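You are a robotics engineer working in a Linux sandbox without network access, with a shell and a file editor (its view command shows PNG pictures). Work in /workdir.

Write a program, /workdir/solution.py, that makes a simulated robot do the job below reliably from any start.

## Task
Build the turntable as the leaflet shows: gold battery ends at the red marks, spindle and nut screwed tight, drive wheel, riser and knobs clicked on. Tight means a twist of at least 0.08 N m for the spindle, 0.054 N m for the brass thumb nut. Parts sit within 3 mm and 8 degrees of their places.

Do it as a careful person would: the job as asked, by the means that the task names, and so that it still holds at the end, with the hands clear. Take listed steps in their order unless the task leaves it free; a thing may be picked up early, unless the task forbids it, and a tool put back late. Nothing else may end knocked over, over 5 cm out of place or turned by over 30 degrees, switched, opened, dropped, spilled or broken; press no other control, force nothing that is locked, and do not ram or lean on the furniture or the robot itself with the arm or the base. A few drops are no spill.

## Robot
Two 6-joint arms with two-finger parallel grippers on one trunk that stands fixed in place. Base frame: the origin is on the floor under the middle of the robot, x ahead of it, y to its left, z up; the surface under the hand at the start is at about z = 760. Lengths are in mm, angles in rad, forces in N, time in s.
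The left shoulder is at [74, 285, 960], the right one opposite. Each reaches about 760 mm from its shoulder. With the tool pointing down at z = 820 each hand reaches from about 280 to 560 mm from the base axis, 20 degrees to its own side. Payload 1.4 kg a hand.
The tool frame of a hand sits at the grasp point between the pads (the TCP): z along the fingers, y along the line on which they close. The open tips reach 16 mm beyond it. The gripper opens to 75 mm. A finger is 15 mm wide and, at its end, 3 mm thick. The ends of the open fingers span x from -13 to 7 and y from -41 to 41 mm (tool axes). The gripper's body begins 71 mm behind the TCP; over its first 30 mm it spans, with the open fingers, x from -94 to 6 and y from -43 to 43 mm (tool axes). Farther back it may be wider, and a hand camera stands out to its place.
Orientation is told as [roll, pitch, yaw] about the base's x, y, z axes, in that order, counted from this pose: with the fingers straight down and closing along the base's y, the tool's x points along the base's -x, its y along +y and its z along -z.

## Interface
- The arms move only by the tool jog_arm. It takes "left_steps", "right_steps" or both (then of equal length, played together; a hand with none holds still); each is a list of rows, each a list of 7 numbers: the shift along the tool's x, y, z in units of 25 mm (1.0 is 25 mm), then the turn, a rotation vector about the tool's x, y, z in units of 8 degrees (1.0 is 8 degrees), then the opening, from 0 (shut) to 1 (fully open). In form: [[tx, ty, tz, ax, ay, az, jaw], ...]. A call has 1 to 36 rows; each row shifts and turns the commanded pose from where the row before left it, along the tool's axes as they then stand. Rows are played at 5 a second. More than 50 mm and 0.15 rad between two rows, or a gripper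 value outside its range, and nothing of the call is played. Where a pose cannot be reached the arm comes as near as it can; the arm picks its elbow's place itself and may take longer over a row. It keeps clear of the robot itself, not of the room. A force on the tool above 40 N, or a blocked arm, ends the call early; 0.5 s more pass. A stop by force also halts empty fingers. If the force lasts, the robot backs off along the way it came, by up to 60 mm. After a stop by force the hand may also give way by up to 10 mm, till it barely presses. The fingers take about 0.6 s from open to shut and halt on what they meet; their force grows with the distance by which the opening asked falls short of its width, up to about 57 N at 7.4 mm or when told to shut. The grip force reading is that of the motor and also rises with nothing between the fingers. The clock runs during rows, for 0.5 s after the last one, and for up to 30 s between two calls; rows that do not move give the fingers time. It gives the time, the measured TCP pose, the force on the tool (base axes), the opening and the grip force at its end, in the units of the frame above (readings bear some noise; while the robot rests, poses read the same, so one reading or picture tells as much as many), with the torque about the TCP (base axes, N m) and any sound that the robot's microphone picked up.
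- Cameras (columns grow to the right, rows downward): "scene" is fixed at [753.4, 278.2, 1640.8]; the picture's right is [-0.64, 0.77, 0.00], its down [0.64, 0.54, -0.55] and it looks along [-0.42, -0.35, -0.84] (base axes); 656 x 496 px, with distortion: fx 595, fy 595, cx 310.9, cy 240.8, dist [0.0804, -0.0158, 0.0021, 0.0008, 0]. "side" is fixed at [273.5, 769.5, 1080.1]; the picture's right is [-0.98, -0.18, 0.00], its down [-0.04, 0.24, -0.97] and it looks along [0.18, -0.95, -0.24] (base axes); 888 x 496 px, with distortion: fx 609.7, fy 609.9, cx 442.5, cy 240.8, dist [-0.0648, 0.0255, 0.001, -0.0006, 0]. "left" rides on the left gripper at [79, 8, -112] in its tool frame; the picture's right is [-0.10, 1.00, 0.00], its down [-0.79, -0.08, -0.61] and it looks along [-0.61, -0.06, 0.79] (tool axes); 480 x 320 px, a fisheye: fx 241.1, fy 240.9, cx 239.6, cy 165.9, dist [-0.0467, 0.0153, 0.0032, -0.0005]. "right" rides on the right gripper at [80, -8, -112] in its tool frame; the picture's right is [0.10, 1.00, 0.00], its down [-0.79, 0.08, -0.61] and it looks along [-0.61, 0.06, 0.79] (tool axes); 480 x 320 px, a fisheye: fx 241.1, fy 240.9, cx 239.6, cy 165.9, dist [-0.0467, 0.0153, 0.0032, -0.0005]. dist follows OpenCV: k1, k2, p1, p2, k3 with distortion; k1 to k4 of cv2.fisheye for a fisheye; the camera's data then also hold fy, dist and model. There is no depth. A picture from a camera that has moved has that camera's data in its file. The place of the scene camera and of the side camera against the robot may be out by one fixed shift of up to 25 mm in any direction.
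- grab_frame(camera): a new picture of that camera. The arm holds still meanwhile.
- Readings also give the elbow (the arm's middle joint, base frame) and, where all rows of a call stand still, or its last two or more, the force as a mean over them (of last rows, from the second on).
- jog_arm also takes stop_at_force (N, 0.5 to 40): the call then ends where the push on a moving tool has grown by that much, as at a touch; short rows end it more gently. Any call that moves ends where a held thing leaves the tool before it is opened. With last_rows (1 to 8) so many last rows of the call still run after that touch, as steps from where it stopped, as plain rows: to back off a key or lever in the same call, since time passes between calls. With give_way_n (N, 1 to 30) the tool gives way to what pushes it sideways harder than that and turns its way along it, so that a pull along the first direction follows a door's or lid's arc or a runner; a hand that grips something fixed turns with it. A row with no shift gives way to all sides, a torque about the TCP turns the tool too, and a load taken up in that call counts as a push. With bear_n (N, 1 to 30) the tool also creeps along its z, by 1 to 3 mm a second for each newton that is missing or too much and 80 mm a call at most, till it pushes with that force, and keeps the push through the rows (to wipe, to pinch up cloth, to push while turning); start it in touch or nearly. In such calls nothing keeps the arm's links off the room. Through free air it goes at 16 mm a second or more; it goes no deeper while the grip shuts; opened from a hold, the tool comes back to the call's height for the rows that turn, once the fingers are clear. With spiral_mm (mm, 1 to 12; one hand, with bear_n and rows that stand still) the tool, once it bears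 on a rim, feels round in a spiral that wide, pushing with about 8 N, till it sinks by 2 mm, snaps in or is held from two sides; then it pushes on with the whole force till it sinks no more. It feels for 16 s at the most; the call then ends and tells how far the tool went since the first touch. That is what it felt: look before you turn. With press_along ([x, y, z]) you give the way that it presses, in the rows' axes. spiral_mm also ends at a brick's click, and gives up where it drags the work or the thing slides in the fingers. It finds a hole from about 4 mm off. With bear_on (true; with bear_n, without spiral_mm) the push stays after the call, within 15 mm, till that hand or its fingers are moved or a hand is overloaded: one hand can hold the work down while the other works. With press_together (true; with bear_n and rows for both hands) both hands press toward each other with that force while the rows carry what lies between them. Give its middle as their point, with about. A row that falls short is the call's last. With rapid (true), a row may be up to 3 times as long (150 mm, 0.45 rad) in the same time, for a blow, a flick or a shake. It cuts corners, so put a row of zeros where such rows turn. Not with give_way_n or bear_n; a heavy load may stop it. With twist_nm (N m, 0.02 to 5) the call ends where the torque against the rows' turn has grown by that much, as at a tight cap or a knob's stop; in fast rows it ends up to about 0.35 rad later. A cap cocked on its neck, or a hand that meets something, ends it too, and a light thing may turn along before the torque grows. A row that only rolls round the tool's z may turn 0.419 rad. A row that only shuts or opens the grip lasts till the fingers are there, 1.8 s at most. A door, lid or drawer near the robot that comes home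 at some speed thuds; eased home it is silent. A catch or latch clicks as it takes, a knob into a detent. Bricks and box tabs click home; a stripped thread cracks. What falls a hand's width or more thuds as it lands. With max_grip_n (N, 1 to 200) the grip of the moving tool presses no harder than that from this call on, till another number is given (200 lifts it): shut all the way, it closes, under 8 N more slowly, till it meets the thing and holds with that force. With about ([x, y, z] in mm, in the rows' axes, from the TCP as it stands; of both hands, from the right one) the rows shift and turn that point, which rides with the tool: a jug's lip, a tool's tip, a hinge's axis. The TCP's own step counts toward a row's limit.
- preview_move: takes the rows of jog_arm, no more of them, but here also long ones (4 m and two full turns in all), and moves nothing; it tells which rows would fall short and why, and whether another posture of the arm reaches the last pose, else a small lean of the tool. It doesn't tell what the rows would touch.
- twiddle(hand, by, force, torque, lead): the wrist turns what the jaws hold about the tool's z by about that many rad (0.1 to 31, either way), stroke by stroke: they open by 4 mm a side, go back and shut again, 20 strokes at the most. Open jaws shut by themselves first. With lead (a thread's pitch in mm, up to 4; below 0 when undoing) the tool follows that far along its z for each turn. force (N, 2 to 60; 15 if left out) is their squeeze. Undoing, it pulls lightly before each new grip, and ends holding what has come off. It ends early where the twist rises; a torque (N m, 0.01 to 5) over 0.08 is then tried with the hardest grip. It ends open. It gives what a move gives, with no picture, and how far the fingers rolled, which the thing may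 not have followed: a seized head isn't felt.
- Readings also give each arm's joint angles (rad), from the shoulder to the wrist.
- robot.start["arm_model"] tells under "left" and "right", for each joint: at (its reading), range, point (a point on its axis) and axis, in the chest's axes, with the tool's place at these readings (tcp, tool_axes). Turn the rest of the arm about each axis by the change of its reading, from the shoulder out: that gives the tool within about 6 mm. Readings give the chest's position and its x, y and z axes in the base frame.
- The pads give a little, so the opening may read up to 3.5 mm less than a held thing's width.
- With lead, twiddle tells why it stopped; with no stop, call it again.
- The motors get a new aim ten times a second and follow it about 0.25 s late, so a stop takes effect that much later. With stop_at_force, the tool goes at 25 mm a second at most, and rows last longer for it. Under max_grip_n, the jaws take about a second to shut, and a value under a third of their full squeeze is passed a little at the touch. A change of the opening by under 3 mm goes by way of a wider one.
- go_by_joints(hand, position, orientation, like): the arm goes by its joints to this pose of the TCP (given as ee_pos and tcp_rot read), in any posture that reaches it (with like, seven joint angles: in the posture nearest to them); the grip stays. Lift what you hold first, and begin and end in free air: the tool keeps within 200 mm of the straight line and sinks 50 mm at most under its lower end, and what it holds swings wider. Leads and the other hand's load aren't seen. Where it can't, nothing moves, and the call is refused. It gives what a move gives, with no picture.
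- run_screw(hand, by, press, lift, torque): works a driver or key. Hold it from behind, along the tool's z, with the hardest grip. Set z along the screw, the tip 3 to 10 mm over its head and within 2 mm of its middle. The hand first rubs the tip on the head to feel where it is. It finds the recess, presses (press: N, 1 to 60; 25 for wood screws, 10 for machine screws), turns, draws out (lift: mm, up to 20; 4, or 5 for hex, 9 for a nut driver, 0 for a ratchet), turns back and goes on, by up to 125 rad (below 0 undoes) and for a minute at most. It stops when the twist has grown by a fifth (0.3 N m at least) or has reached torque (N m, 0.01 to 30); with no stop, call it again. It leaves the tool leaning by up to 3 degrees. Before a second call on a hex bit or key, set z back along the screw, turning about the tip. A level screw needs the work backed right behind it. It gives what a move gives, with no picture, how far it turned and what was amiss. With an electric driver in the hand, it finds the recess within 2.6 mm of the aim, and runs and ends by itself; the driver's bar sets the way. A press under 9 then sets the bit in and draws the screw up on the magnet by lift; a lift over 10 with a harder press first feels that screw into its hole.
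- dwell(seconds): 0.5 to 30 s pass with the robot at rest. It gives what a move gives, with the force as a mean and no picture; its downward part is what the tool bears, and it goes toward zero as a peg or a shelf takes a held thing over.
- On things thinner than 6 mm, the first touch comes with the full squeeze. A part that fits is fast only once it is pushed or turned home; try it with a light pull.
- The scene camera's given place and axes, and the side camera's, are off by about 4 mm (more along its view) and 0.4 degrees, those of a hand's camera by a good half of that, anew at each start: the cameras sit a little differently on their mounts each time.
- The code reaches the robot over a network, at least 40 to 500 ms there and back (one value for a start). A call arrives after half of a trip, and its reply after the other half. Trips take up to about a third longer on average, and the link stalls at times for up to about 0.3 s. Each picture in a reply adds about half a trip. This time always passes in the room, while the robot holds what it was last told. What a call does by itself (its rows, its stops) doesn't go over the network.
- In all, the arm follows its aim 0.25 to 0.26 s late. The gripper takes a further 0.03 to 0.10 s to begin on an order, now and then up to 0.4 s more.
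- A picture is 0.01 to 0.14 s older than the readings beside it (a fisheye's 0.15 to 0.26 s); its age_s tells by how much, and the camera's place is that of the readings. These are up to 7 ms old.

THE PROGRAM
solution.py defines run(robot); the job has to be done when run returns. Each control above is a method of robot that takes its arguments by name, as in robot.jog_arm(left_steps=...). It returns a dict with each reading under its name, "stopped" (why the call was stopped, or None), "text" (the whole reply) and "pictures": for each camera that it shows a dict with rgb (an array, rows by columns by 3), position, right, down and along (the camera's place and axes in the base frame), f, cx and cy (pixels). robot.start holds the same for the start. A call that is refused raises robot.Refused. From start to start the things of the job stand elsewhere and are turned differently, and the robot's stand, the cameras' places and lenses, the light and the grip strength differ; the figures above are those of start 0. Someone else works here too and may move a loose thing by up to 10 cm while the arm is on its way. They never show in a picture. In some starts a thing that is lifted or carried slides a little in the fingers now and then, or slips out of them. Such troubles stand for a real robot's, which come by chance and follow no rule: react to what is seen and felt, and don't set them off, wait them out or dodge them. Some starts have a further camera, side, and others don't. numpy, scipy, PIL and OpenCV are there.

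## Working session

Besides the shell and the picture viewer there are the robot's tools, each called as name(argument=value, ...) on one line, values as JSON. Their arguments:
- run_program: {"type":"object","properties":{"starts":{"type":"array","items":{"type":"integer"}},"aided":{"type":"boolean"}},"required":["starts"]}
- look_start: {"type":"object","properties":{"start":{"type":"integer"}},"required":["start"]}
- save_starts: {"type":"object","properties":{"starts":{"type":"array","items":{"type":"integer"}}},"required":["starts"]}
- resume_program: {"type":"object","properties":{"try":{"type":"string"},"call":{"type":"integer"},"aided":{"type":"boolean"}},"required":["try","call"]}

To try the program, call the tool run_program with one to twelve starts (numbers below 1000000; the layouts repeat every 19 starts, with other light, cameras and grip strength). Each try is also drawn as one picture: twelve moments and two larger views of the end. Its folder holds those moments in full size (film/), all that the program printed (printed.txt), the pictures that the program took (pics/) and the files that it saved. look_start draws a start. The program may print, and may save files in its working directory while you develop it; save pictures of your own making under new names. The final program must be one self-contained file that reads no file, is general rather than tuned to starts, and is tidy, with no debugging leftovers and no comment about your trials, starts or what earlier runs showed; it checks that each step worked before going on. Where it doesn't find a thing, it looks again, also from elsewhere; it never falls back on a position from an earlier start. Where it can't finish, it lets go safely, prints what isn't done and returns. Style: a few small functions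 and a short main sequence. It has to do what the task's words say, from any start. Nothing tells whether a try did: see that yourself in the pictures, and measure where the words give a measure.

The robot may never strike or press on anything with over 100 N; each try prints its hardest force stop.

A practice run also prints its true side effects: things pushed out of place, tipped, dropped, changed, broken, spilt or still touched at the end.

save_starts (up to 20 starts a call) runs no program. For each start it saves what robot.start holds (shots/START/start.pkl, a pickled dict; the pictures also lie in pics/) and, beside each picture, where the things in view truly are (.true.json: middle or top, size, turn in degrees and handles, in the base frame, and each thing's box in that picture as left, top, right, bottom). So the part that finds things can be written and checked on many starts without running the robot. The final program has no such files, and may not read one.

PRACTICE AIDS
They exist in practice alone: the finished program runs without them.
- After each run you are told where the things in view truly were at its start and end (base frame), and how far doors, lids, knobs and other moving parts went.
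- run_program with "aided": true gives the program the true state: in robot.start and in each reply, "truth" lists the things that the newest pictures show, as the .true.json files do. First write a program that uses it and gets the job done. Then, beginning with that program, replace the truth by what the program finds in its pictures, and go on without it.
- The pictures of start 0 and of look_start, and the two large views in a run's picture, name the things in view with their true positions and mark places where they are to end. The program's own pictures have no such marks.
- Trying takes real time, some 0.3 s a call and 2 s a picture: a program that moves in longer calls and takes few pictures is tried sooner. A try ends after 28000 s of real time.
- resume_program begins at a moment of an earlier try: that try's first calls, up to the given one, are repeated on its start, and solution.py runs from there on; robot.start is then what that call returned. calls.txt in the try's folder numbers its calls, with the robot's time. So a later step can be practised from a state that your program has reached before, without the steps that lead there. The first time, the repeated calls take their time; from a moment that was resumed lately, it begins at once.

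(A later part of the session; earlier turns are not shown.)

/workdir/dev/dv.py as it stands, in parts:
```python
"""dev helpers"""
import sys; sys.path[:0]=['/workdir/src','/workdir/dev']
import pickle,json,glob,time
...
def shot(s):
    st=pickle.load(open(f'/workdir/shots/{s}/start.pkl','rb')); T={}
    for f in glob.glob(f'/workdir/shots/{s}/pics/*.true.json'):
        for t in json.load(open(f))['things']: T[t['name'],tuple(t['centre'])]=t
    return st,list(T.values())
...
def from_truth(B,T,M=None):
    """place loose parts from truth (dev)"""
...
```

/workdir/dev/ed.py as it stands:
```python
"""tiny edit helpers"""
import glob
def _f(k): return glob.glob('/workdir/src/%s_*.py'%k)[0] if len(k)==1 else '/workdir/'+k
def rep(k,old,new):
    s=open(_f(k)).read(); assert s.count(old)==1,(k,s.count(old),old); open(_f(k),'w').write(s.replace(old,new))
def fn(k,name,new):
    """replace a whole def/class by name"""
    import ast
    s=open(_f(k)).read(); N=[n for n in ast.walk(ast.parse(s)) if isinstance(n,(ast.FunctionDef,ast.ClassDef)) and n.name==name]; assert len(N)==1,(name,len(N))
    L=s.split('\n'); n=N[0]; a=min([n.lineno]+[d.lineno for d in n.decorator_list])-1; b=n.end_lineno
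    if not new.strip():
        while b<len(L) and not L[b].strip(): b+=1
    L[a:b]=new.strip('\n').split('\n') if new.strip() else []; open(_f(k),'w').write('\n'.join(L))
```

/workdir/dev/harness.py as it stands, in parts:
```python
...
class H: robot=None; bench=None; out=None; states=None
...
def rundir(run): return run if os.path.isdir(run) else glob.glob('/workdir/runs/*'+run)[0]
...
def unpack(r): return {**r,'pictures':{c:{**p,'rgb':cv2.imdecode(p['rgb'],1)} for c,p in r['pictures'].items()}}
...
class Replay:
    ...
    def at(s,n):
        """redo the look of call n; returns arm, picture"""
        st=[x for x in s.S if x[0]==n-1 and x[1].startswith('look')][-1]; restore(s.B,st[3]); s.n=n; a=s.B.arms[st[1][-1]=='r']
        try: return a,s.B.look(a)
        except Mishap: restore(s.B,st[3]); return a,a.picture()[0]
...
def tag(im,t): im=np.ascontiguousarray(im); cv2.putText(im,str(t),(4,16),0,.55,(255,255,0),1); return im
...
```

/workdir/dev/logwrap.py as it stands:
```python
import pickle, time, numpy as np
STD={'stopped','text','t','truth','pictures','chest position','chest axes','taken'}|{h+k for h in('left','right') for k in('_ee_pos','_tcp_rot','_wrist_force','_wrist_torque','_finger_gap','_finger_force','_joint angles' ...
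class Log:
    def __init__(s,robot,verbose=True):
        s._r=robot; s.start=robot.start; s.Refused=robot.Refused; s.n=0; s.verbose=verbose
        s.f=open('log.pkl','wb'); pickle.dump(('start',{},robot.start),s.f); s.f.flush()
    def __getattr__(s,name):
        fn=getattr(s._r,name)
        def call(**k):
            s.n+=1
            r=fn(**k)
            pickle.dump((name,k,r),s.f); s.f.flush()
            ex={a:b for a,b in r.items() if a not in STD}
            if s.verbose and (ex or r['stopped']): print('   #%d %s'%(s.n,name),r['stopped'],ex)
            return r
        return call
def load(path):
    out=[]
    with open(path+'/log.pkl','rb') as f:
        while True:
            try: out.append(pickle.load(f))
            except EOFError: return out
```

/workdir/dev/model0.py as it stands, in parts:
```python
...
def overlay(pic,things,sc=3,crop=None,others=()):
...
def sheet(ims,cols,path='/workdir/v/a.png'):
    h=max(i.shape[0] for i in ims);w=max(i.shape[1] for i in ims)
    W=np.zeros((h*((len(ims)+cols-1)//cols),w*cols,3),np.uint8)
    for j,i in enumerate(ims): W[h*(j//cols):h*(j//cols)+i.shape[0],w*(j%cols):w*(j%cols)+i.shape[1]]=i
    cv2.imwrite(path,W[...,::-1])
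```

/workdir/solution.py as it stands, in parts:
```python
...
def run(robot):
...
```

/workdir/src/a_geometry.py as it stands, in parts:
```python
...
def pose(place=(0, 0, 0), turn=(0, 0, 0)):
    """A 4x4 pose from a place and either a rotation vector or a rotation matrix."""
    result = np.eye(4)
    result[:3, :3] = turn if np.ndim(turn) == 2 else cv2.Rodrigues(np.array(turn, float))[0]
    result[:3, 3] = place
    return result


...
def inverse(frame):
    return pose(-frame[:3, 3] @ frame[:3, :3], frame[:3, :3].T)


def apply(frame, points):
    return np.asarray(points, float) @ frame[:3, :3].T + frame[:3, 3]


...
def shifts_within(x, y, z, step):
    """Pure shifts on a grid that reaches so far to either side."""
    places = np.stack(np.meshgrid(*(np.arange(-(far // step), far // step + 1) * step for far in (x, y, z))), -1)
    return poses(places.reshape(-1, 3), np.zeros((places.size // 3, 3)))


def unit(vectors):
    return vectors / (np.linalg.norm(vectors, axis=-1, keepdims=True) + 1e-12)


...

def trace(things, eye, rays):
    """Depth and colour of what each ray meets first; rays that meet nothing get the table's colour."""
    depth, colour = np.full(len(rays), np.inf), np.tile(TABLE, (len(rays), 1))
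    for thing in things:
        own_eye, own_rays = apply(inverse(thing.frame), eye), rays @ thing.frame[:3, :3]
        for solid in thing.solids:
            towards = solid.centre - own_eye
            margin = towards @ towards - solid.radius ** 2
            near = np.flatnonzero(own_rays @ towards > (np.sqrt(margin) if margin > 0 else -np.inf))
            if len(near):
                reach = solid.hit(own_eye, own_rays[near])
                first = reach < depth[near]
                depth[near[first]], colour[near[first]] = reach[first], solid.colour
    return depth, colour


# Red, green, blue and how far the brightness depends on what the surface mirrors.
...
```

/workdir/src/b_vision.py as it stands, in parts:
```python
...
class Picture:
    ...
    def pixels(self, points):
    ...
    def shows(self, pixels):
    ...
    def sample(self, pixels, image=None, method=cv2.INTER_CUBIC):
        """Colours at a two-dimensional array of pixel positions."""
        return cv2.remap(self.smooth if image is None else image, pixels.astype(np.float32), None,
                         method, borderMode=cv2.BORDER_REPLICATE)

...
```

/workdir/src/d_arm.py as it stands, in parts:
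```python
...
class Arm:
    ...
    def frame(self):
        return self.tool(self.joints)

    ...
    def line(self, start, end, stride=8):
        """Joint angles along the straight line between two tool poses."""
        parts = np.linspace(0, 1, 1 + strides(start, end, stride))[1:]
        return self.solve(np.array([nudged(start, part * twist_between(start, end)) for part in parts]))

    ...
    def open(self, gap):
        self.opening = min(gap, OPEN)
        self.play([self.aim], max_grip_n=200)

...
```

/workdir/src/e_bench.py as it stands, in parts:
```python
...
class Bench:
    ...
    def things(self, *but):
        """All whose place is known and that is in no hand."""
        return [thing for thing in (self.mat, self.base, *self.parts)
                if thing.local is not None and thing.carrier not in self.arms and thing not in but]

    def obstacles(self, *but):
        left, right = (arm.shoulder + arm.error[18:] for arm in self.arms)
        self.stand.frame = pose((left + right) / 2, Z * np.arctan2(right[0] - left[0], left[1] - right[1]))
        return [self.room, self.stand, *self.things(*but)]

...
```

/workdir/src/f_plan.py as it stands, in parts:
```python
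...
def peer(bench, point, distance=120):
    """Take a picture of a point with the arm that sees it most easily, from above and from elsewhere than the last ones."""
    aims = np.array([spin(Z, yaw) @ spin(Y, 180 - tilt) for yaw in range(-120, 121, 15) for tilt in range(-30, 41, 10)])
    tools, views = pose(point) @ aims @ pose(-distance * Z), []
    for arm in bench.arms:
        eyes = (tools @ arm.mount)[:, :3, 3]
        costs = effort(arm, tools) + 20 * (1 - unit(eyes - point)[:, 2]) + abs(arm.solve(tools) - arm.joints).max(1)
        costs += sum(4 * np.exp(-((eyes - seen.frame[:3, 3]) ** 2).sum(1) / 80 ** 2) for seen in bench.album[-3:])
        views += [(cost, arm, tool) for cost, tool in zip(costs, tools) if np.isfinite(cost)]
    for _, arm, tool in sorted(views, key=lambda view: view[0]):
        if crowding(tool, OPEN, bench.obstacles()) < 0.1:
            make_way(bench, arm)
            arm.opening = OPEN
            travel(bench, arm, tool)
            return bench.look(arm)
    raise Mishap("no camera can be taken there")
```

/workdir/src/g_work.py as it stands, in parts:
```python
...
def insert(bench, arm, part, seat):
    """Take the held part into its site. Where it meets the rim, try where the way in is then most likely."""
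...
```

run_program(starts=[1,3,5,7,8,12,13,14,16,17])

```text
start 1: the program ran to its end; ended at 59 s after 31 calls; force stops 0; side effects: none; picture: runs/016_start1/film.png
truly, at the start (base frame, mm): roller middle [482.0, -92.0, 783.0], turned -90.0 degrees; roller middle [482.0, -148.0, 783.0], turned -90.0 degrees; roller middle [482.0, -204.0, 783.0], turned -90.0 degrees; roller middle [482.0, -260.0, 783.0], turned -90.0 degrees; battery middle [328.0, -91.0, 779.0], turned -90.0 degrees; battery middle [328.0, -143.0, 779.0], turned -90.0 degrees; circuit board middle [406.0, -262.0, 784.0], turned -90.0 degrees; motor middle [229.0, -94.0, 772.0], turned 18.0 degrees; ball bearing middle [308.0, 190.0, 780.0], turned -90.0 degrees; turntable platter middle [430.0, 260.0, 782.0], turned -90.0 degrees; spacer washer middle [308.0, 245.0, 779.0], turned -90.0 degrees; drive wheel middle [389.0, -145.0, 774.0], turned -56.0 degrees; spindle middle [375.0, -240.0, 799.0], turned -87.0 degrees; brass thumb nut middle [228.0, 144.0, 766.0], turned -74.0 degrees; display riser middle [236.0, 315.0, 777.0], turned 77.0 degrees; control knob middle [270.0, -225.0, 767.0], turned 142.0 degrees
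truly, at the end (base frame, mm): roller middle [482.0, -92.0, 783.0], turned -90.0 degrees; roller middle [482.0, -148.0, 783.0], turned -90.0 degrees; roller middle [482.0, -204.0, 783.0], turned -90.0 degrees; roller middle [482.0, -260.0, 783.0], turned -90.0 degrees; battery middle [328.0, -91.0, 779.0], turned -90.0 degrees; battery middle [328.0, -143.0, 779.0], turned -90.0 degrees; circuit board middle [406.0, -262.0, 784.0], turned -90.0 degrees; motor middle [229.0, -94.0, 772.0], turned 18.0 degrees; ball bearing middle [308.0, 190.0, 780.0], turned -90.0 degrees; turntable platter middle [430.0, 260.0, 782.0], turned -90.0 degrees; spacer washer middle [308.0, 245.0, 779.0], turned -90.0 degrees; drive wheel middle [389.0, -145.0, 774.0], turned -56.0 degrees; spindle middle [375.0, -240.0, 799.0], turned -87.0 degrees; brass thumb nut middle [228.0, 144.0, 766.0], turned -74.0 degrees; display riser middle [236.0, 315.0, 777.0], turned 77.0 degrees; control knob middle [270.0, -225.0, 767.0], turned 142.0 degrees

start 3: the program ran to its end; ended at 58 s after 31 calls; force stops 0; side effects: none; picture: runs/016_start3/film.png
truly, at the start (base frame, mm): roller middle [482.0, 8.0, 783.0], turned -90.0 degrees; roller middle [482.0, -48.0, 783.0], turned -90.0 degrees; roller middle [482.0, -104.0, 783.0], turned -90.0 degrees; roller middle [482.0, -160.0, 783.0], turned -90.0 degrees; battery middle [328.0, 9.0, 779.0], turned -90.0 degrees; battery middle [328.0, -43.0, 779.0], turned -90.0 degrees; circuit board middle [406.0, -162.0, 784.0], turned -90.0 degrees; motor middle [413.0, -258.0, 772.0], turned 170.0 degrees; ball bearing middle [308.0, 290.0, 780.0], turned -90.0 degrees; turntable platter middle [432.0, 369.0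, 782.0], turned 19.0 degrees; spacer washer middle [308.0, 345.0, 779.0], turned -90.0 degrees; drive wheel middle [435.0, -41.0, 774.0], turned -18.0 degrees; spindle middle [408.0, -102.0, 801.0], turned -90.0 degrees; brass thumb nut middle [222.0, 295.0, 766.0], turned -24.0 degrees; display riser middle [242.0, 408.0, 777.0], turned 64.0 degrees; control knob middle [241.0, -132.0, 767.0], turned 166.0 degrees
truly, at the end (base frame, mm): roller middle [482.0, 8.0, 783.0], turned -90.0 degrees; roller middle [482.0, -48.0, 783.0], turned -90.0 degrees; roller middle [482.0, -104.0, 783.0], turned -90.0 degrees; roller middle [482.0, -160.0, 783.0], turned -90.0 degrees; battery middle [328.0, 9.0, 779.0], turned -90.0 degrees; battery middle [328.0, -43.0, 779.0], turned -90.0 degrees; circuit board middle [406.0, -162.0, 784.0], turned -90.0 degrees; motor middle [413.0, -258.0, 772.0], turned 170.0 degrees; ball bearing middle [308.0, 290.0, 780.0], turned -90.0 degrees; turntable platter middle [432.0, 369.0, 782.0], turned 19.0 degrees; spacer washer middle [308.0, 345.0, 779.0], turned -90.0 degrees; drive wheel middle [435.0, -41.0, 774.0], turned -18.0 degrees; spindle middle [408.0, -102.0, 801.0], turned -90.0 degrees; brass thumb nut middle [222.0, 295.0, 766.0], turned -24.0 degrees; display riser middle [242.0, 408.0, 777.0], turned 64.0 degrees; control knob middle [241.0, -132.0, 767.0], turned 166.0 degrees

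start 5: the program ran to its end; ended at 49 s after 31 calls; force stops 0; side effects: none; picture: runs/016_start5/film.png
truly, at the start (base frame, mm): roller middle [632.0, -142.0, 783.0], turned -90.0 degrees; roller middle [632.0, -198.0, 783.0], turned -90.0 degrees; roller middle [632.0, -254.0, 783.0], turned -90.0 degrees; roller middle [632.0, -310.0, 783.0], turned -90.0 degrees; battery middle [478.0, -141.0, 779.0], turned -90.0 degrees; battery middle [478.0, -193.0, 779.0], turned -90.0 degrees; circuit board middle [556.0, -312.0, 784.0], turned -90.0 degrees; motor middle [394.0, -108.0, 772.0], turned -49.0 degrees; ball bearing middle [458.0, 140.0, 780.0], turned -90.0 degrees; turntable platter middle [580.0, 210.0, 782.0], turned -90.0 degrees; spacer washer middle [458.0, 195.0, 779.0], turned -90.0 degrees; drive wheel middle [558.0, -197.0, 774.0], turned -90.0 degrees; spindle middle [535.0, -264.0, 799.0], turned -108.0 degrees; brass thumb nut middle [385.0, 288.0, 766.0], turned -61.0 degrees; display riser middle [514.0, 368.0, 783.0], turned -148.0 degrees; control knob middle [405.0, -162.0, 767.0], turned 70.0 degrees
truly, at the end (base frame, mm): roller middle [632.0, -142.0, 783.0], turned -90.0 degrees; roller middle [632.0, -198.0, 783.0], turned -90.0 degrees; roller middle [632.0, -254.0, 783.0], turned -90.0 degrees; roller middle [632.0, -310.0, 783.0], turned -90.0 degrees; battery middle [478.0, -141.0, 779.0], turned -90.0 degrees; battery middle [478.0, -193.0, 779.0], turned -90.0 degrees; circuit board middle [556.0, -312.0, 784.0], turned -90.0 degrees; motor middle [394.0, -108.0, 772.0], turned -49.0 degrees; ball bearing middle [458.0, 140.0, 780.0], turned -90.0 degrees; turntable platter middle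 [580.0, 210.0, 782.0], turned -90.0 degrees; spacer washer middle [458.0, 195.0, 779.0], turned -90.0 degrees; drive wheel middle [558.0, -197.0, 774.0], turned -90.0 degrees; spindle middle [535.0, -264.0, 799.0], turned -108.0 degrees; brass thumb nut middle [385.0, 288.0, 766.0], turned -61.0 degrees; display riser middle [514.0, 368.0, 783.0], turned -148.0 degrees; control knob middle [405.0, -162.0, 767.0], turned 70.0 degrees

start 7: the program ran to its end; ended at 46 s after 31 calls; force stops 0; side effects: none; picture: runs/016_start7/film.png
truly, at the start (base frame, mm): roller middle [482.0, 8.0, 783.0], turned -90.0 degrees; roller middle [482.0, -48.0, 783.0], turned -90.0 degrees; roller middle [482.0, -104.0, 783.0], turned -90.0 degrees; roller middle [482.0, -160.0, 783.0], turned -90.0 degrees; battery middle [328.0, 9.0, 779.0], turned -90.0 degrees; battery middle [328.0, -43.0, 779.0], turned -90.0 degrees; circuit board middle [406.0, -162.0, 784.0], turned -90.0 degrees; motor middle [327.0, -146.0, 781.0], turned 89.0 degrees; ball bearing middle [308.0, 290.0, 780.0], turned -90.0 degrees; turntable platter middle [430.0, 360.0, 782.0], turned -90.0 degrees; spacer washer middle [308.0, 345.0, 779.0], turned -90.0 degrees; drive wheel middle [410.0, -21.0, 774.0], turned -170.0 degrees; spindle middle [434.0, -57.0, 777.0], turned 142.0 degrees; brass thumb nut middle [258.0, 211.0, 766.0], turned -19.0 degrees; display riser middle [224.0, 410.0, 777.0], turned -71.0 degrees; control knob middle [371.0, -90.0, 776.0], turned -1.0 degrees
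truly, at the end (base frame, mm): roller middle [482.0, 8.0, 783.0], turned -90.0 degrees; roller middle [482.0, -48.0, 783.0], turned -90.0 degrees; roller middle [482.0, -104.0, 783.0], turned -90.0 degrees; roller middle [482.0, -160.0, 783.0], turned -90.0 degrees; battery middle [328.0, 9.0, 779.0], turned -90.0 degrees; battery middle [328.0, -43.0, 779.0], turned -90.0 degrees; circuit board middle [406.0, -162.0, 784.0], turned -90.0 degrees; motor middle [327.0, -146.0, 781.0], turned 89.0 degrees; ball bearing middle [308.0, 290.0, 780.0], turned -90.0 degrees; turntable platter middle [430.0, 360.0, 782.0], turned -90.0 degrees; spacer washer middle [308.0, 345.0, 779.0], turned -90.0 degrees; drive wheel middle [410.0, -21.0, 774.0], turned -170.0 degrees; spindle middle [434.0, -57.0, 777.0], turned 142.0 degrees; brass thumb nut middle [258.0, 211.0, 766.0], turned -19.0 degrees; display riser middle [224.0, 410.0, 777.0], turned -71.0 degrees; control knob middle [371.0, -90.0, 776.0], turned -1.0 degrees

start 8: the program ran to its end; ended at 54 s after 32 calls; force stops 0; side effects: none; picture: runs/016_start8/film.png
truly, at the start (base frame, mm): roller middle [532.0, -142.0, 783.0], turned -90.0 degrees; roller middle [532.0, -198.0, 783.0], turned -90.0 degrees; roller middle [532.0, -254.0, 783.0], turned -90.0 degrees; roller middle [532.0, -310.0, 783.0], turned -90.0 degrees; battery middle [378.0, -141.0, 779.0], turned -90.0 degrees; battery middle [378.0, -193.0, 779.0], turned -90.0 degrees; circuit board middle [456.0, -312.0, 784.0], turned -90.0 degrees; motor middle [283.0, -412.0, 772.0], turned -11.0 degrees; ball bearing middle [358.0, 140.0, 780.0], turned -90.0 degrees; turntable platter middle [477.0, 231.0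, 782.0], turned 88.0 degrees; spacer washer middle [358.0, 195.0, 779.0], turned -90.0 degrees; drive wheel middle [462.0, -186.0, 774.0], turned -105.0 degrees; spindle middle [408.0, -246.0, 799.0], turned -78.0 degrees; brass thumb nut middle [360.0, 300.0, 775.0], turned -138.0 degrees; display riser middle [387.0, 369.0, 783.0], turned -53.0 degrees; control knob middle [333.0, -279.0, 776.0], turned -168.0 degrees
truly, at the end (base frame, mm): roller middle [532.0, -142.0, 783.0], turned -90.0 degrees; roller middle [532.0, -198.0, 783.0], turned -90.0 degrees; roller middle [532.0, -254.0, 783.0], turned -90.0 degrees; roller middle [532.0, -310.0, 783.0], turned -90.0 degrees; battery middle [378.0, -141.0, 779.0], turned -90.0 degrees; battery middle [378.0, -193.0, 779.0], turned -90.0 degrees; circuit board middle [456.0, -312.0, 784.0], turned -90.0 degrees; motor middle [283.0, -412.0, 772.0], turned -11.0 degrees; ball bearing middle [358.0, 140.0, 780.0], turned -90.0 degrees; turntable platter middle [477.0, 231.0, 782.0], turned 88.0 degrees; spacer washer middle [358.0, 195.0, 779.0], turned -90.0 degrees; drive wheel middle [462.0, -186.0, 774.0], turned -105.0 degrees; spindle middle [408.0, -246.0, 799.0], turned -78.0 degrees; brass thumb nut middle [360.0, 300.0, 775.0], turned -138.0 degrees; display riser middle [387.0, 369.0, 783.0], turned -53.0 degrees; control knob middle [333.0, -279.0, 776.0], turned -168.0 degrees

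start 12: the program ran to its end; ended at 50 s after 31 calls; force stops 0; side effects: none; picture: runs/016_start12/film.png
truly, at the start (base frame, mm): roller middle [432.0, 8.0, 783.0], turned -90.0 degrees; roller middle [432.0, -48.0, 783.0], turned -90.0 degrees; roller middle [432.0, -104.0, 783.0], turned -90.0 degrees; roller middle [432.0, -160.0, 783.0], turned -90.0 degrees; battery middle [278.0, 9.0, 779.0], turned -90.0 degrees; battery middle [278.0, -43.0, 779.0], turned -90.0 degrees; circuit board middle [356.0, -162.0, 784.0], turned -90.0 degrees; motor middle [193.0, 136.0, 772.0], turned -86.0 degrees; ball bearing middle [258.0, 290.0, 780.0], turned -90.0 degrees; turntable platter middle [380.0, 360.0, 782.0], turned -90.0 degrees; spacer washer middle [258.0, 345.0, 779.0], turned -90.0 degrees; drive wheel middle [380.0, -59.0, 774.0], turned -59.0 degrees; spindle middle [327.0, -129.0, 799.0], turned -14.0 degrees; brass thumb nut middle [185.0, 442.0, 766.0], turned 69.0 degrees; display riser middle [327.0, 550.0, 777.0], turned 29.0 degrees; control knob middle [184.0, -80.0, 767.0], turned -48.0 degrees
truly, at the end (base frame, mm): roller middle [432.0, 8.0, 783.0], turned -90.0 degrees; roller middle [432.0, -48.0, 783.0], turned -90.0 degrees; roller middle [432.0, -104.0, 783.0], turned -90.0 degrees; roller middle [432.0, -160.0, 783.0], turned -90.0 degrees; battery middle [278.0, 9.0, 779.0], turned -90.0 degrees; battery middle [278.0, -43.0, 779.0], turned -90.0 degrees; circuit board middle [356.0, -162.0, 784.0], turned -90.0 degrees; motor middle [193.0, 136.0, 772.0], turned -86.0 degrees; ball bearing middle [258.0, 290.0, 780.0], turned -90.0 degrees; turntable platter middle [380.0, 360.0, 782.0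], turned -90.0 degrees; spacer washer middle [258.0, 345.0, 779.0], turned -90.0 degrees; drive wheel middle [380.0, -59.0, 774.0], turned -59.0 degrees; spindle middle [327.0, -129.0, 799.0], turned -14.0 degrees; brass thumb nut middle [185.0, 442.0, 766.0], turned 69.0 degrees; display riser middle [327.0, 550.0, 777.0], turned 29.0 degrees; control knob middle [184.0, -80.0, 767.0], turned -48.0 degrees

start 13: the program ran to its end; ended at 48 s after 31 calls; force stops 0; side effects: none; picture: runs/016_start13/film.png
truly, at the start (base frame, mm): roller middle [432.0, 8.0, 783.0], turned -90.0 degrees; roller middle [432.0, -48.0, 783.0], turned -90.0 degrees; roller middle [432.0, -104.0, 783.0], turned -90.0 degrees; roller middle [432.0, -160.0, 783.0], turned -90.0 degrees; battery middle [278.0, 9.0, 779.0], turned -90.0 degrees; battery middle [278.0, -43.0, 779.0], turned -90.0 degrees; circuit board middle [356.0, -162.0, 784.0], turned -90.0 degrees; motor middle [218.0, 178.0, 772.0], turned 84.0 degrees; ball bearing middle [258.0, 290.0, 780.0], turned -90.0 degrees; turntable platter middle [392.0, 438.0, 782.0], turned 172.0 degrees; spacer washer middle [258.0, 345.0, 779.0], turned -90.0 degrees; drive wheel middle [358.0, -47.0, 774.0], turned -90.0 degrees; spindle middle [388.0, -89.0, 799.0], turned -146.0 degrees; brass thumb nut middle [210.0, 428.0, 766.0], turned 133.0 degrees; display riser middle [231.0, 560.0, 777.0], turned -62.0 degrees; control knob middle [216.0, -68.0, 767.0], turned 125.0 degrees
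truly, at the end (base frame, mm): roller middle [432.0, 8.0, 783.0], turned -90.0 degrees; roller middle [432.0, -48.0, 783.0], turned -90.0 degrees; roller middle [432.0, -104.0, 783.0], turned -90.0 degrees; roller middle [432.0, -160.0, 783.0], turned -90.0 degrees; battery middle [278.0, 9.0, 779.0], turned -90.0 degrees; battery middle [278.0, -43.0, 779.0], turned -90.0 degrees; circuit board middle [356.0, -162.0, 784.0], turned -90.0 degrees; motor middle [218.0, 178.0, 772.0], turned 84.0 degrees; ball bearing middle [258.0, 290.0, 780.0], turned -90.0 degrees; turntable platter middle [392.0, 438.0, 782.0], turned 172.0 degrees; spacer washer middle [258.0, 345.0, 779.0], turned -90.0 degrees; drive wheel middle [358.0, -47.0, 774.0], turned -90.0 degrees; spindle middle [388.0, -89.0, 799.0], turned -146.0 degrees; brass thumb nut middle [210.0, 428.0, 766.0], turned 133.0 degrees; display riser middle [231.0, 560.0, 777.0], turned -62.0 degrees; control knob middle [216.0, -68.0, 767.0], turned 125.0 degrees

start 14: the program ran to its end; ended at 45 s after 31 calls; force stops 0; side effects: none; picture: runs/016_start14/film.png
truly, at the start (base frame, mm): roller middle [582.0, 8.0, 783.0], turned -90.0 degrees; roller middle [582.0, -48.0, 783.0], turned -90.0 degrees; roller middle [582.0, -104.0, 783.0], turned -90.0 degrees; roller middle [582.0, -160.0, 783.0], turned -90.0 degrees; battery middle [428.0, 9.0, 779.0], turned -90.0 degrees; battery middle [428.0, -43.0, 779.0], turned -90.0 degrees; circuit board middle [506.0, -162.0, 784.0], turned -90.0 degrees; motor middle [331.0, -239.0, 772.0], turned 78.0 degrees; ball bearing middle [408.0, 290.0, 780.0], turned -90.0 degrees; turntable platter middle [530.0, 360.0, 782.0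], turned -90.0 degrees; spacer washer middle [408.0, 345.0, 779.0], turned -90.0 degrees; drive wheel middle [493.0, -21.0, 774.0], turned -83.0 degrees; spindle middle [476.0, -102.0, 799.0], turned -94.0 degrees; brass thumb nut middle [343.0, 235.0, 766.0], turned -176.0 degrees; display riser middle [346.0, 486.0, 777.0], turned -40.0 degrees; control knob middle [354.0, -89.0, 767.0], turned 72.0 degrees
truly, at the end (base frame, mm): roller middle [582.0, 8.0, 783.0], turned -90.0 degrees; roller middle [582.0, -48.0, 783.0], turned -90.0 degrees; roller middle [582.0, -104.0, 783.0], turned -90.0 degrees; roller middle [582.0, -160.0, 783.0], turned -90.0 degrees; battery middle [428.0, 9.0, 779.0], turned -90.0 degrees; battery middle [428.0, -43.0, 779.0], turned -90.0 degrees; circuit board middle [506.0, -162.0, 784.0], turned -90.0 degrees; motor middle [331.0, -239.0, 772.0], turned 78.0 degrees; ball bearing middle [408.0, 290.0, 780.0], turned -90.0 degrees; turntable platter middle [530.0, 360.0, 782.0], turned -90.0 degrees; spacer washer middle [408.0, 345.0, 779.0], turned -90.0 degrees; drive wheel middle [493.0, -21.0, 774.0], turned -83.0 degrees; spindle middle [476.0, -102.0, 799.0], turned -94.0 degrees; brass thumb nut middle [343.0, 235.0, 766.0], turned -176.0 degrees; display riser middle [346.0, 486.0, 777.0], turned -40.0 degrees; control knob middle [354.0, -89.0, 767.0], turned 72.0 degrees

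start 16: the program ran to its end; ended at 45 s after 31 calls; force stops 0; side effects: none; picture: runs/016_start16/film.png
truly, at the start (base frame, mm): roller middle [532.0, -42.0, 783.0], turned -90.0 degrees; roller middle [532.0, -98.0, 783.0], turned -90.0 degrees; roller middle [532.0, -154.0, 783.0], turned -90.0 degrees; roller middle [532.0, -210.0, 783.0], turned -90.0 degrees; battery middle [378.0, -41.0, 779.0], turned -90.0 degrees; battery middle [378.0, -93.0, 779.0], turned -90.0 degrees; circuit board middle [456.0, -212.0, 784.0], turned -90.0 degrees; motor middle [284.0, -224.0, 772.0], turned 175.0 degrees; ball bearing middle [358.0, 240.0, 780.0], turned -90.0 degrees; turntable platter middle [480.0, 310.0, 782.0], turned -90.0 degrees; spacer washer middle [358.0, 295.0, 779.0], turned -90.0 degrees; drive wheel middle [472.0, -90.0, 774.0], turned -57.0 degrees; spindle middle [425.0, -173.0, 799.0], turned -5.0 degrees; brass thumb nut middle [278.0, 285.0, 766.0], turned -127.0 degrees; display riser middle [363.0, 467.0, 783.0], turned 62.0 degrees; control knob middle [282.0, -110.0, 767.0], turned -37.0 degrees
truly, at the end (base frame, mm): roller middle [532.0, -42.0, 783.0], turned -90.0 degrees; roller middle [532.0, -98.0, 783.0], turned -90.0 degrees; roller middle [532.0, -154.0, 783.0], turned -90.0 degrees; roller middle [532.0, -210.0, 783.0], turned -90.0 degrees; battery middle [378.0, -41.0, 779.0], turned -90.0 degrees; battery middle [378.0, -93.0, 779.0], turned -90.0 degrees; circuit board middle [456.0, -212.0, 784.0], turned -90.0 degrees; motor middle [284.0, -224.0, 772.0], turned 175.0 degrees; ball bearing middle [358.0, 240.0, 780.0], turned -90.0 degrees; turntable platter middle [480.0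, 310.0, 782.0], turned -90.0 degrees; spacer washer middle [358.0, 295.0, 779.0], turned -90.0 degrees; drive wheel middle [472.0, -90.0, 774.0], turned -57.0 degrees; spindle middle [425.0, -173.0, 799.0], turned -5.0 degrees; brass thumb nut middle [278.0, 285.0, 766.0], turned -127.0 degrees; display riser middle [363.0, 467.0, 783.0], turned 62.0 degrees; control knob middle [282.0, -110.0, 767.0], turned -37.0 degrees

start 17: the program ran to its end; ended at 53 s after 31 calls; force stops 0; side effects: none; picture: runs/016_start17/film.png
truly, at the start (base frame, mm): roller middle [482.0, 58.0, 783.0], turned -90.0 degrees; roller middle [482.0, 2.0, 783.0], turned -90.0 degrees; roller middle [482.0, -54.0, 783.0], turned -90.0 degrees; roller middle [482.0, -110.0, 783.0], turned -90.0 degrees; battery middle [328.0, 59.0, 779.0], turned -90.0 degrees; battery middle [328.0, 7.0, 779.0], turned -90.0 degrees; circuit board middle [406.0, -112.0, 784.0], turned -90.0 degrees; motor middle [233.0, -223.0, 772.0], turned -17.0 degrees; ball bearing middle [308.0, 340.0, 780.0], turned -90.0 degrees; turntable platter middle [430.0, 410.0, 782.0], turned -90.0 degrees; spacer washer middle [308.0, 395.0, 779.0], turned -90.0 degrees; drive wheel middle [409.0, -10.0, 774.0], turned 170.0 degrees; spindle middle [367.0, -89.0, 799.0], turned -177.0 degrees; brass thumb nut middle [241.0, 339.0, 766.0], turned -52.0 degrees; display riser middle [277.0, 563.0, 782.0], turned -49.0 degrees; control knob middle [283.0, -36.0, 776.0], turned 116.0 degrees
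truly, at the end (base frame, mm): roller middle [482.0, 58.0, 783.0], turned -90.0 degrees; roller middle [482.0, 2.0, 783.0], turned -90.0 degrees; roller middle [482.0, -54.0, 783.0], turned -90.0 degrees; roller middle [482.0, -110.0, 783.0], turned -90.0 degrees; battery middle [328.0, 59.0, 779.0], turned -90.0 degrees; battery middle [328.0, 7.0, 779.0], turned -90.0 degrees; circuit board middle [406.0, -112.0, 784.0], turned -90.0 degrees; motor middle [233.0, -223.0, 772.0], turned -17.0 degrees; ball bearing middle [308.0, 340.0, 780.0], turned -90.0 degrees; turntable platter middle [430.0, 410.0, 782.0], turned -90.0 degrees; spacer washer middle [308.0, 395.0, 779.0], turned -90.0 degrees; drive wheel middle [409.0, -10.0, 774.0], turned 170.0 degrees; spindle middle [367.0, -89.0, 799.0], turned -177.0 degrees; brass thumb nut middle [241.0, 339.0, 766.0], turned -52.0 degrees; display riser middle [277.0, 563.0, 782.0], turned -49.0 degrees; control knob middle [283.0, -36.0, 776.0], turned 116.0 degrees
```

```bash
cd /workdir; for s in 1 3 5 7 8 12 13 14 16 17; do echo -n "$s: "; grep look runs/016_start$s/notes.txt | awk '{printf "%s%s ", $3, $4}'; echo; done; grep look runs/016_start1/notes.txt; grep look runs/016_start8/notes.txt; cat > dev/sv.py <<'EOF'
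"""sv.py run cols scale idx...: raw survey pictures"""
from harness import *
L=load(rundir(sys.argv[1])); P=[(n,list(unpack(r)['pictures'].values())[0]['rgb']) for n,(a,k,r) in enumerate(L) if a=='grab_frame']
sc=float(sys.argv[3]); sheet([tag(cv2.resize(P[int(i)][1],None,fx=sc,fy=sc,interpolation=cv2.INTER_CUBIC),'%s #%d'%(i,P[int(i)][0])) for i in sys.argv[4:]],int(sys.argv[2]))
EOF
cd dev; python3 sv.py 016_start7 3 1 0 1 2 3 8 9 10 11 12
```

```text
1: l0.83 l0.87 l0.91 l1.00 l0.90 l0.79 l0.74 l0.77 l0.79 r0.72 r0.76 r0.86 r0.85 r0.83 
3: l0.86 l0.89 l0.86 l1.00 l0.85 l0.85 l0.83 l0.83 l0.78 r0.70 r0.80 r0.89 r0.86 r0.77 
5: l0.89 l0.70 l0.77 l0.79 l0.76 l0.82 l0.88 l0.83 r0.75 r0.75 r0.95 r0.76 r0.81 r0.81 
7: l0.84 l0.90 l0.94 l1.00 l0.82 l0.87 l0.87 l0.84 l0.78 r0.55 r0.81 r0.89 r0.90 r0.81 
8: r0.89 l0.76 l0.67 l0.72 l0.58 l0.77 l0.86 r0.83 r0.77 r0.75 r0.88 r0.78 r0.86 r0.86 
12: l0.85 l0.89 l0.87 l0.87 l0.84 l0.85 l0.85 l0.74 l0.75 l0.80 r0.85 r0.83 r0.87 r0.80 
13: l0.81 l0.83 l0.77 l0.69 l0.76 l0.78 l0.72 l0.71 l0.77 r0.48 r0.80 r0.89 r0.87 r0.82 
14: l0.85 l0.88 l0.93 l0.97 l0.84 l0.89 l0.86 l0.81 r0.81 r0.74 r0.82 r0.81 r0.85 r0.81 
16: l0.81 l0.89 l0.86 l0.73 l0.65 l0.88 l0.85 l0.82 r0.84 r0.76 r0.87 r0.80 r0.85 r0.81 
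17: l0.87 l0.72 l0.90 l0.88 l0.74 l0.82 l0.80 l0.80 l0.77 r0.70 r0.74 r0.73 r0.84 r0.75 
#4   look l 0.83 1423 [-16.3,-8.4,1.6,3.2,-1.9,3.6] base [-0.1,-0.,-0.1]
#6   look l 0.87 936 [-6.1,1.2,2.7,-0.3,-0.1,-0.3] base [-0.1,-0.5,-0.]
#8   look l 0.91 304 [0.2,-0.4,-1.2,-0.1,-0.2,0.5] base [-0.1,-0.5,-0.]
#10   look l 1.00 220 [2.7,-1.3,0.6,0.1,-0.2,-0.3] base [-0.1,-0.5,-0.]
#12   look l 0.90 495 [-1.6,1.6,0.6,-0.6,-0.1,0.1] base [-0.1,-0.5,-0.]
#14   look l 0.79 919 [2.6,1.,-0.7,-0.1,-0.5,-0.1] base [0.2,-1.2,-0.1]
#16   look l 0.74 1122 [0.4,1.5,0.,0.2,0.1,-0.1] base [0.3,0.1,0.2]
#18   look l 0.77 1461 [-0.4,0.6,-0.2,0.3,-0.2,0.2] base [0.2,-0.4,0.]
#20   look l 0.79 1298 [1.2,1.5,0.9,-0.2,-0.2,0.1] base [0.,-0.,-0.1]
#23   look r 0.72 861 [-9.2,-3.9,-0.6,1.6,-1.1,3.] base [0.,-0.,-0.1]
#25   look r 0.76 413 [7.,5.3,0.7,-0.2,-0.1,0.2] base [0.,-0.,-0.1]
#27   look r 0.86 213 [1.6,0.3,0.9,0.5,-0.1,0.] base [0.,-0.,-0.1]
#29   look r 0.85 895 [0.9,-1.8,-1.9,0.1,-0.7,-0.2] base [0.,-0.,-0.1]
#31   look r 0.83 1232 [1.8,3.6,-1.3,-0.7,0.3,0.3] base [-0.2,0.6,0.]
#4   look r 0.89 1043 [-10.3,-6.9,0.5,2.,-0.3,-3.5] base [-0.6,-0.4,0.1]
#7   look l 0.76 1105 [-1.3,1.6,-0.8,1.,-0.4,-0.8] base [-0.8,0.1,0.]
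#9   look l 0.67 368 [9.5,-5.3,1.5,-0.7,-0.1,-0.4] base [-0.8,0.1,0.]
#11   look l 0.72 256 [-0.8,-1.6,-2.4,0.1,0.4,-0.2] base [-0.8,0.1,0.]
#13   look l 0.58 175 [1.5,2.4,3.,-0.1,-0.2,0.2] base [-0.8,0.1,0.]
#15   look l 0.77 391 [3.1,0.7,0.2,-0.2,-0.5,0.] base [-0.8,0.1,0.]
#17   look l 0.86 1299 [0.5,-2.2,-1.,0.5,-0.1,0.1] base [-0.1,0.2,0.1]
#20   look r 0.83 909 [1.6,2.1,0.6,0.4,-0.3,-0.2] base [-0.2,-0.,0.1]
#22   look r 0.77 812 [-5.9,3.6,3.9,0.3,-0.1,0.1] base [-0.1,0.,-0.]
#24   look r 0.75 618 [-1.8,0.7,-0.2,0.2,-0.3,-0.2] base [-0.1,0.,-0.]
#26   look r 0.88 309 [0.1,1.,0.1,0.4,0.1,-0.1] base [-0.1,0.,-0.]
#28   look r 0.78 703 [-0.8,1.,0.4,-0.3,-0.7,-0.1] base [-0.1,0.,-0.]
#30   look r 0.86 1152 [-0.2,-1.8,0.4,-0.4,0.4,0.3] base [0.1,-0.3,0.1]
#32   look r 0.86 1167 [0.7,-0.4,-0.7,-0.3,0.,-0.] base [0.,0.3,0.1]
```

View /workdir/v/a.png

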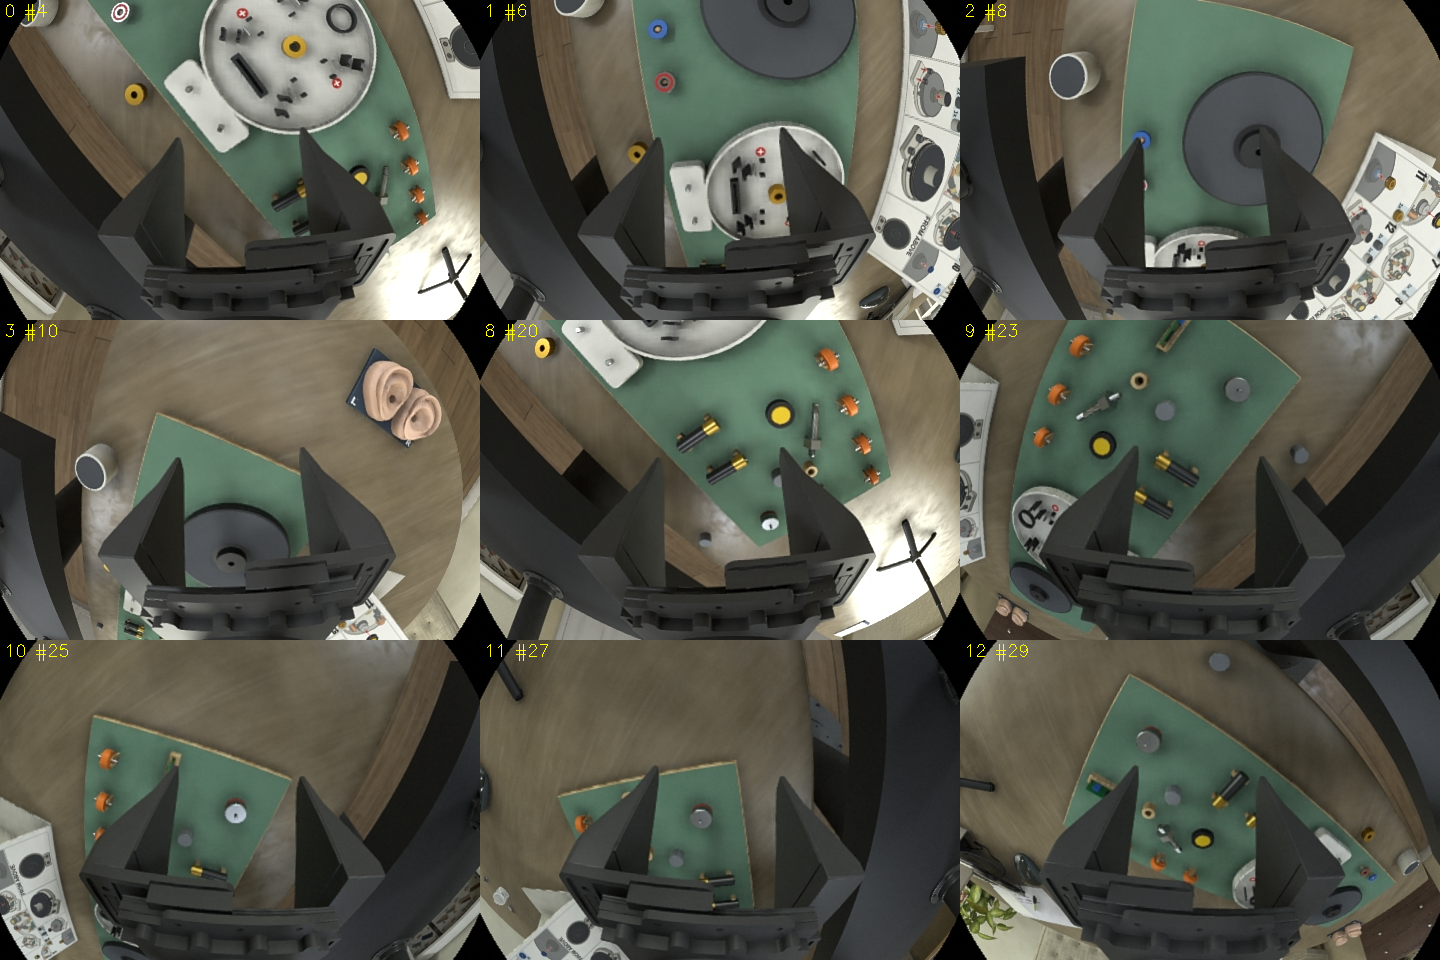

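```bash
cd /workdir
cat > /tmp/e.py <<'EOF'
import sys; sys.path.insert(0,'/workdir/dev')
from ed import *
fn('a','trace','''
def trace(things, eye, rays):
    """Depth and colour of what each ray meets first; rays that meet nothing get the table's colour."""
    depth, colour = np.full(len(rays), np.inf), np.tile(TABLE, (len(rays), 1))
    for thing in things:
        own_eye, own_rays = apply(inverse(thing.frame), eye), rays @ thing.frame[:3, :3]
        towards = thing.centres - own_eye
        margins = (towards ** 2).sum(1) - thing.radii ** 2
        passing = towards @ own_rays.T > np.where(margins > 0, abs(margins) ** 0.5, -np.inf)[:, None]
        for index in np.flatnonzero(passing.any(1)):
            near, solid = np.flatnonzero(passing[index]), thing.solids[index]
            reach = solid.hit(own_eye, own_rays[near])
            first = reach < depth[near]
            depth[near[first]], colour[near[first]] = reach[first], solid.colour
    return depth, colour
''')
rep('f','tools, views = pose(point) @ aims @ pose(-distance * Z), []','tools, views = pose(point) @ aims @ pose((-35, 0, -distance)), []')
EOF
python3 /tmp/e.py; cat >> dev/harness.py <<'EOF'
def album(run):
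    """bench with all looks of a run redone"""
    R=Replay(run); H.out=open(os.devnull,'w'); P=[R.at(x[0]+1)[1] for x in R.S if x[1].startswith('look')]; H.out=sys.stdout
    return R.B,P,shot(int(run.split('start')[1])%19)[1]
EOF
cat > dev/t41.py <<'EOF'
from harness import *
import collections
D=collections.defaultdict(list); ims=[]
for s in(1,3,5,7,8,12,13,14,16,17):
    B,P,T=album('016_start%d'%s); from_truth(B,T); line=collections.defaultdict(list)
    for p in P:
        eye=p.frame[:3,3]
        def col(pts):
            u=p.pixels(pts); r=unit(pts-eye); ok=p.shows(u)&(trace(B.obstacles(),eye,r)[0]>np.linalg.norm(pts-eye,axis=1)-1)&(r[:,2]<-.7)
            return np.median(p.sample(u[ok][None])[0],0) if ok.any() else None
        g=col(apply(B.mat.frame,shifts_within(110,340,0,10)[:,:3,3]+9*Z)); 
        if g is None: continue
        line['mat'].append(g)
        c=col(apply(B.mat.frame,shifts_within(30,400,0,10)[:,:3,3]-160*X))
        if c is not None: line['table'].append(c)
        for n,top,r,side,rs in(('knob',15,3,8,9.3),('motor',15.7,7,10,11.7),('nut',12,8,6,11.9),('riser',35.1,12,20,24.5),('platter',13.6,50,7,78.7),('wheel',9.5,5,5,14.6)):
            t=[x for x in B.parts if x.name==n][0]
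            c=col(apply(t.frame,[(r*np.cos(a),r*np.sin(a),top) for a in range(6)]))
            if c is not None: line[n+'T'].append(c)
            d=unit((eye-t.frame[:3,3])*(1,1,0))
            if unit(eye-t.frame[:3,3])[2]<.88:
                c=col((t.frame[:3,3]+d*rs+side*Z)[None])
                if c is not None: line[n+'S'].append(c)
    for k,v in line.items(): D[k].append(np.median(v,0))
    k=[x for x in B.parts if x.name=='knob'][0]; c=apply(k.frame,7*Z)
    for p in sorted([p for p in P if p.shows(p.pixels(c))],key=lambda p:np.linalg.norm(p.frame[:3,3]-c))[:4:2]:
        u=np.clip(p.pixels(c).round().astype(int),22,(458,298)); ims.append(tag(overlay(p,[k],6,(u[0]-22,u[1]-22,u[0]+22,u[1]+22),B.things()),s))
for k,v in D.items(): print(k,np.median(v,0).round(),np.min(v,0).round(),np.max(v,0).round())
sheet(ims,5)
EOF
cd dev; python3 t41.py
```

```text
mat [77. 99. 83.] [72. 88. 71.] [ 87. 113. 100.]
table [94. 82. 66.] [66. 58. 46.] [116. 105.  85.]
nutT [149. 114.  39.] [138. 102.  32.] [209. 170.  71.]
nutS [46. 31.  5.] [37. 25.  2.] [51. 35.  6.]
riserT [66. 66. 67.] [60. 59. 60.] [75. 80. 86.]
riserS [109. 107.  98.] [59. 53. 43.] [184. 189. 187.]
platterT [67. 68. 70.] [59. 57. 57.] [77. 81. 84.]
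platterS [20. 21. 20.] [15. 17. 17.] [24. 30. 27.]
motorT [132. 131. 128.] [93. 96. 95.] [152. 150. 153.]
motorS [41. 32. 26.] [29. 23. 17.] [65. 49. 45.]
wheelT [198. 168.  40.] [178. 147.  34.] [239. 207.  59.]
wheelS [13. 16. 15.] [7. 8. 7.] [17. 19. 19.]
knobT [96. 98. 96.] [46. 47. 47.] [136. 144. 150.]
knobS [39. 37. 36.] [26. 26. 23.] [66. 72. 72.]
```

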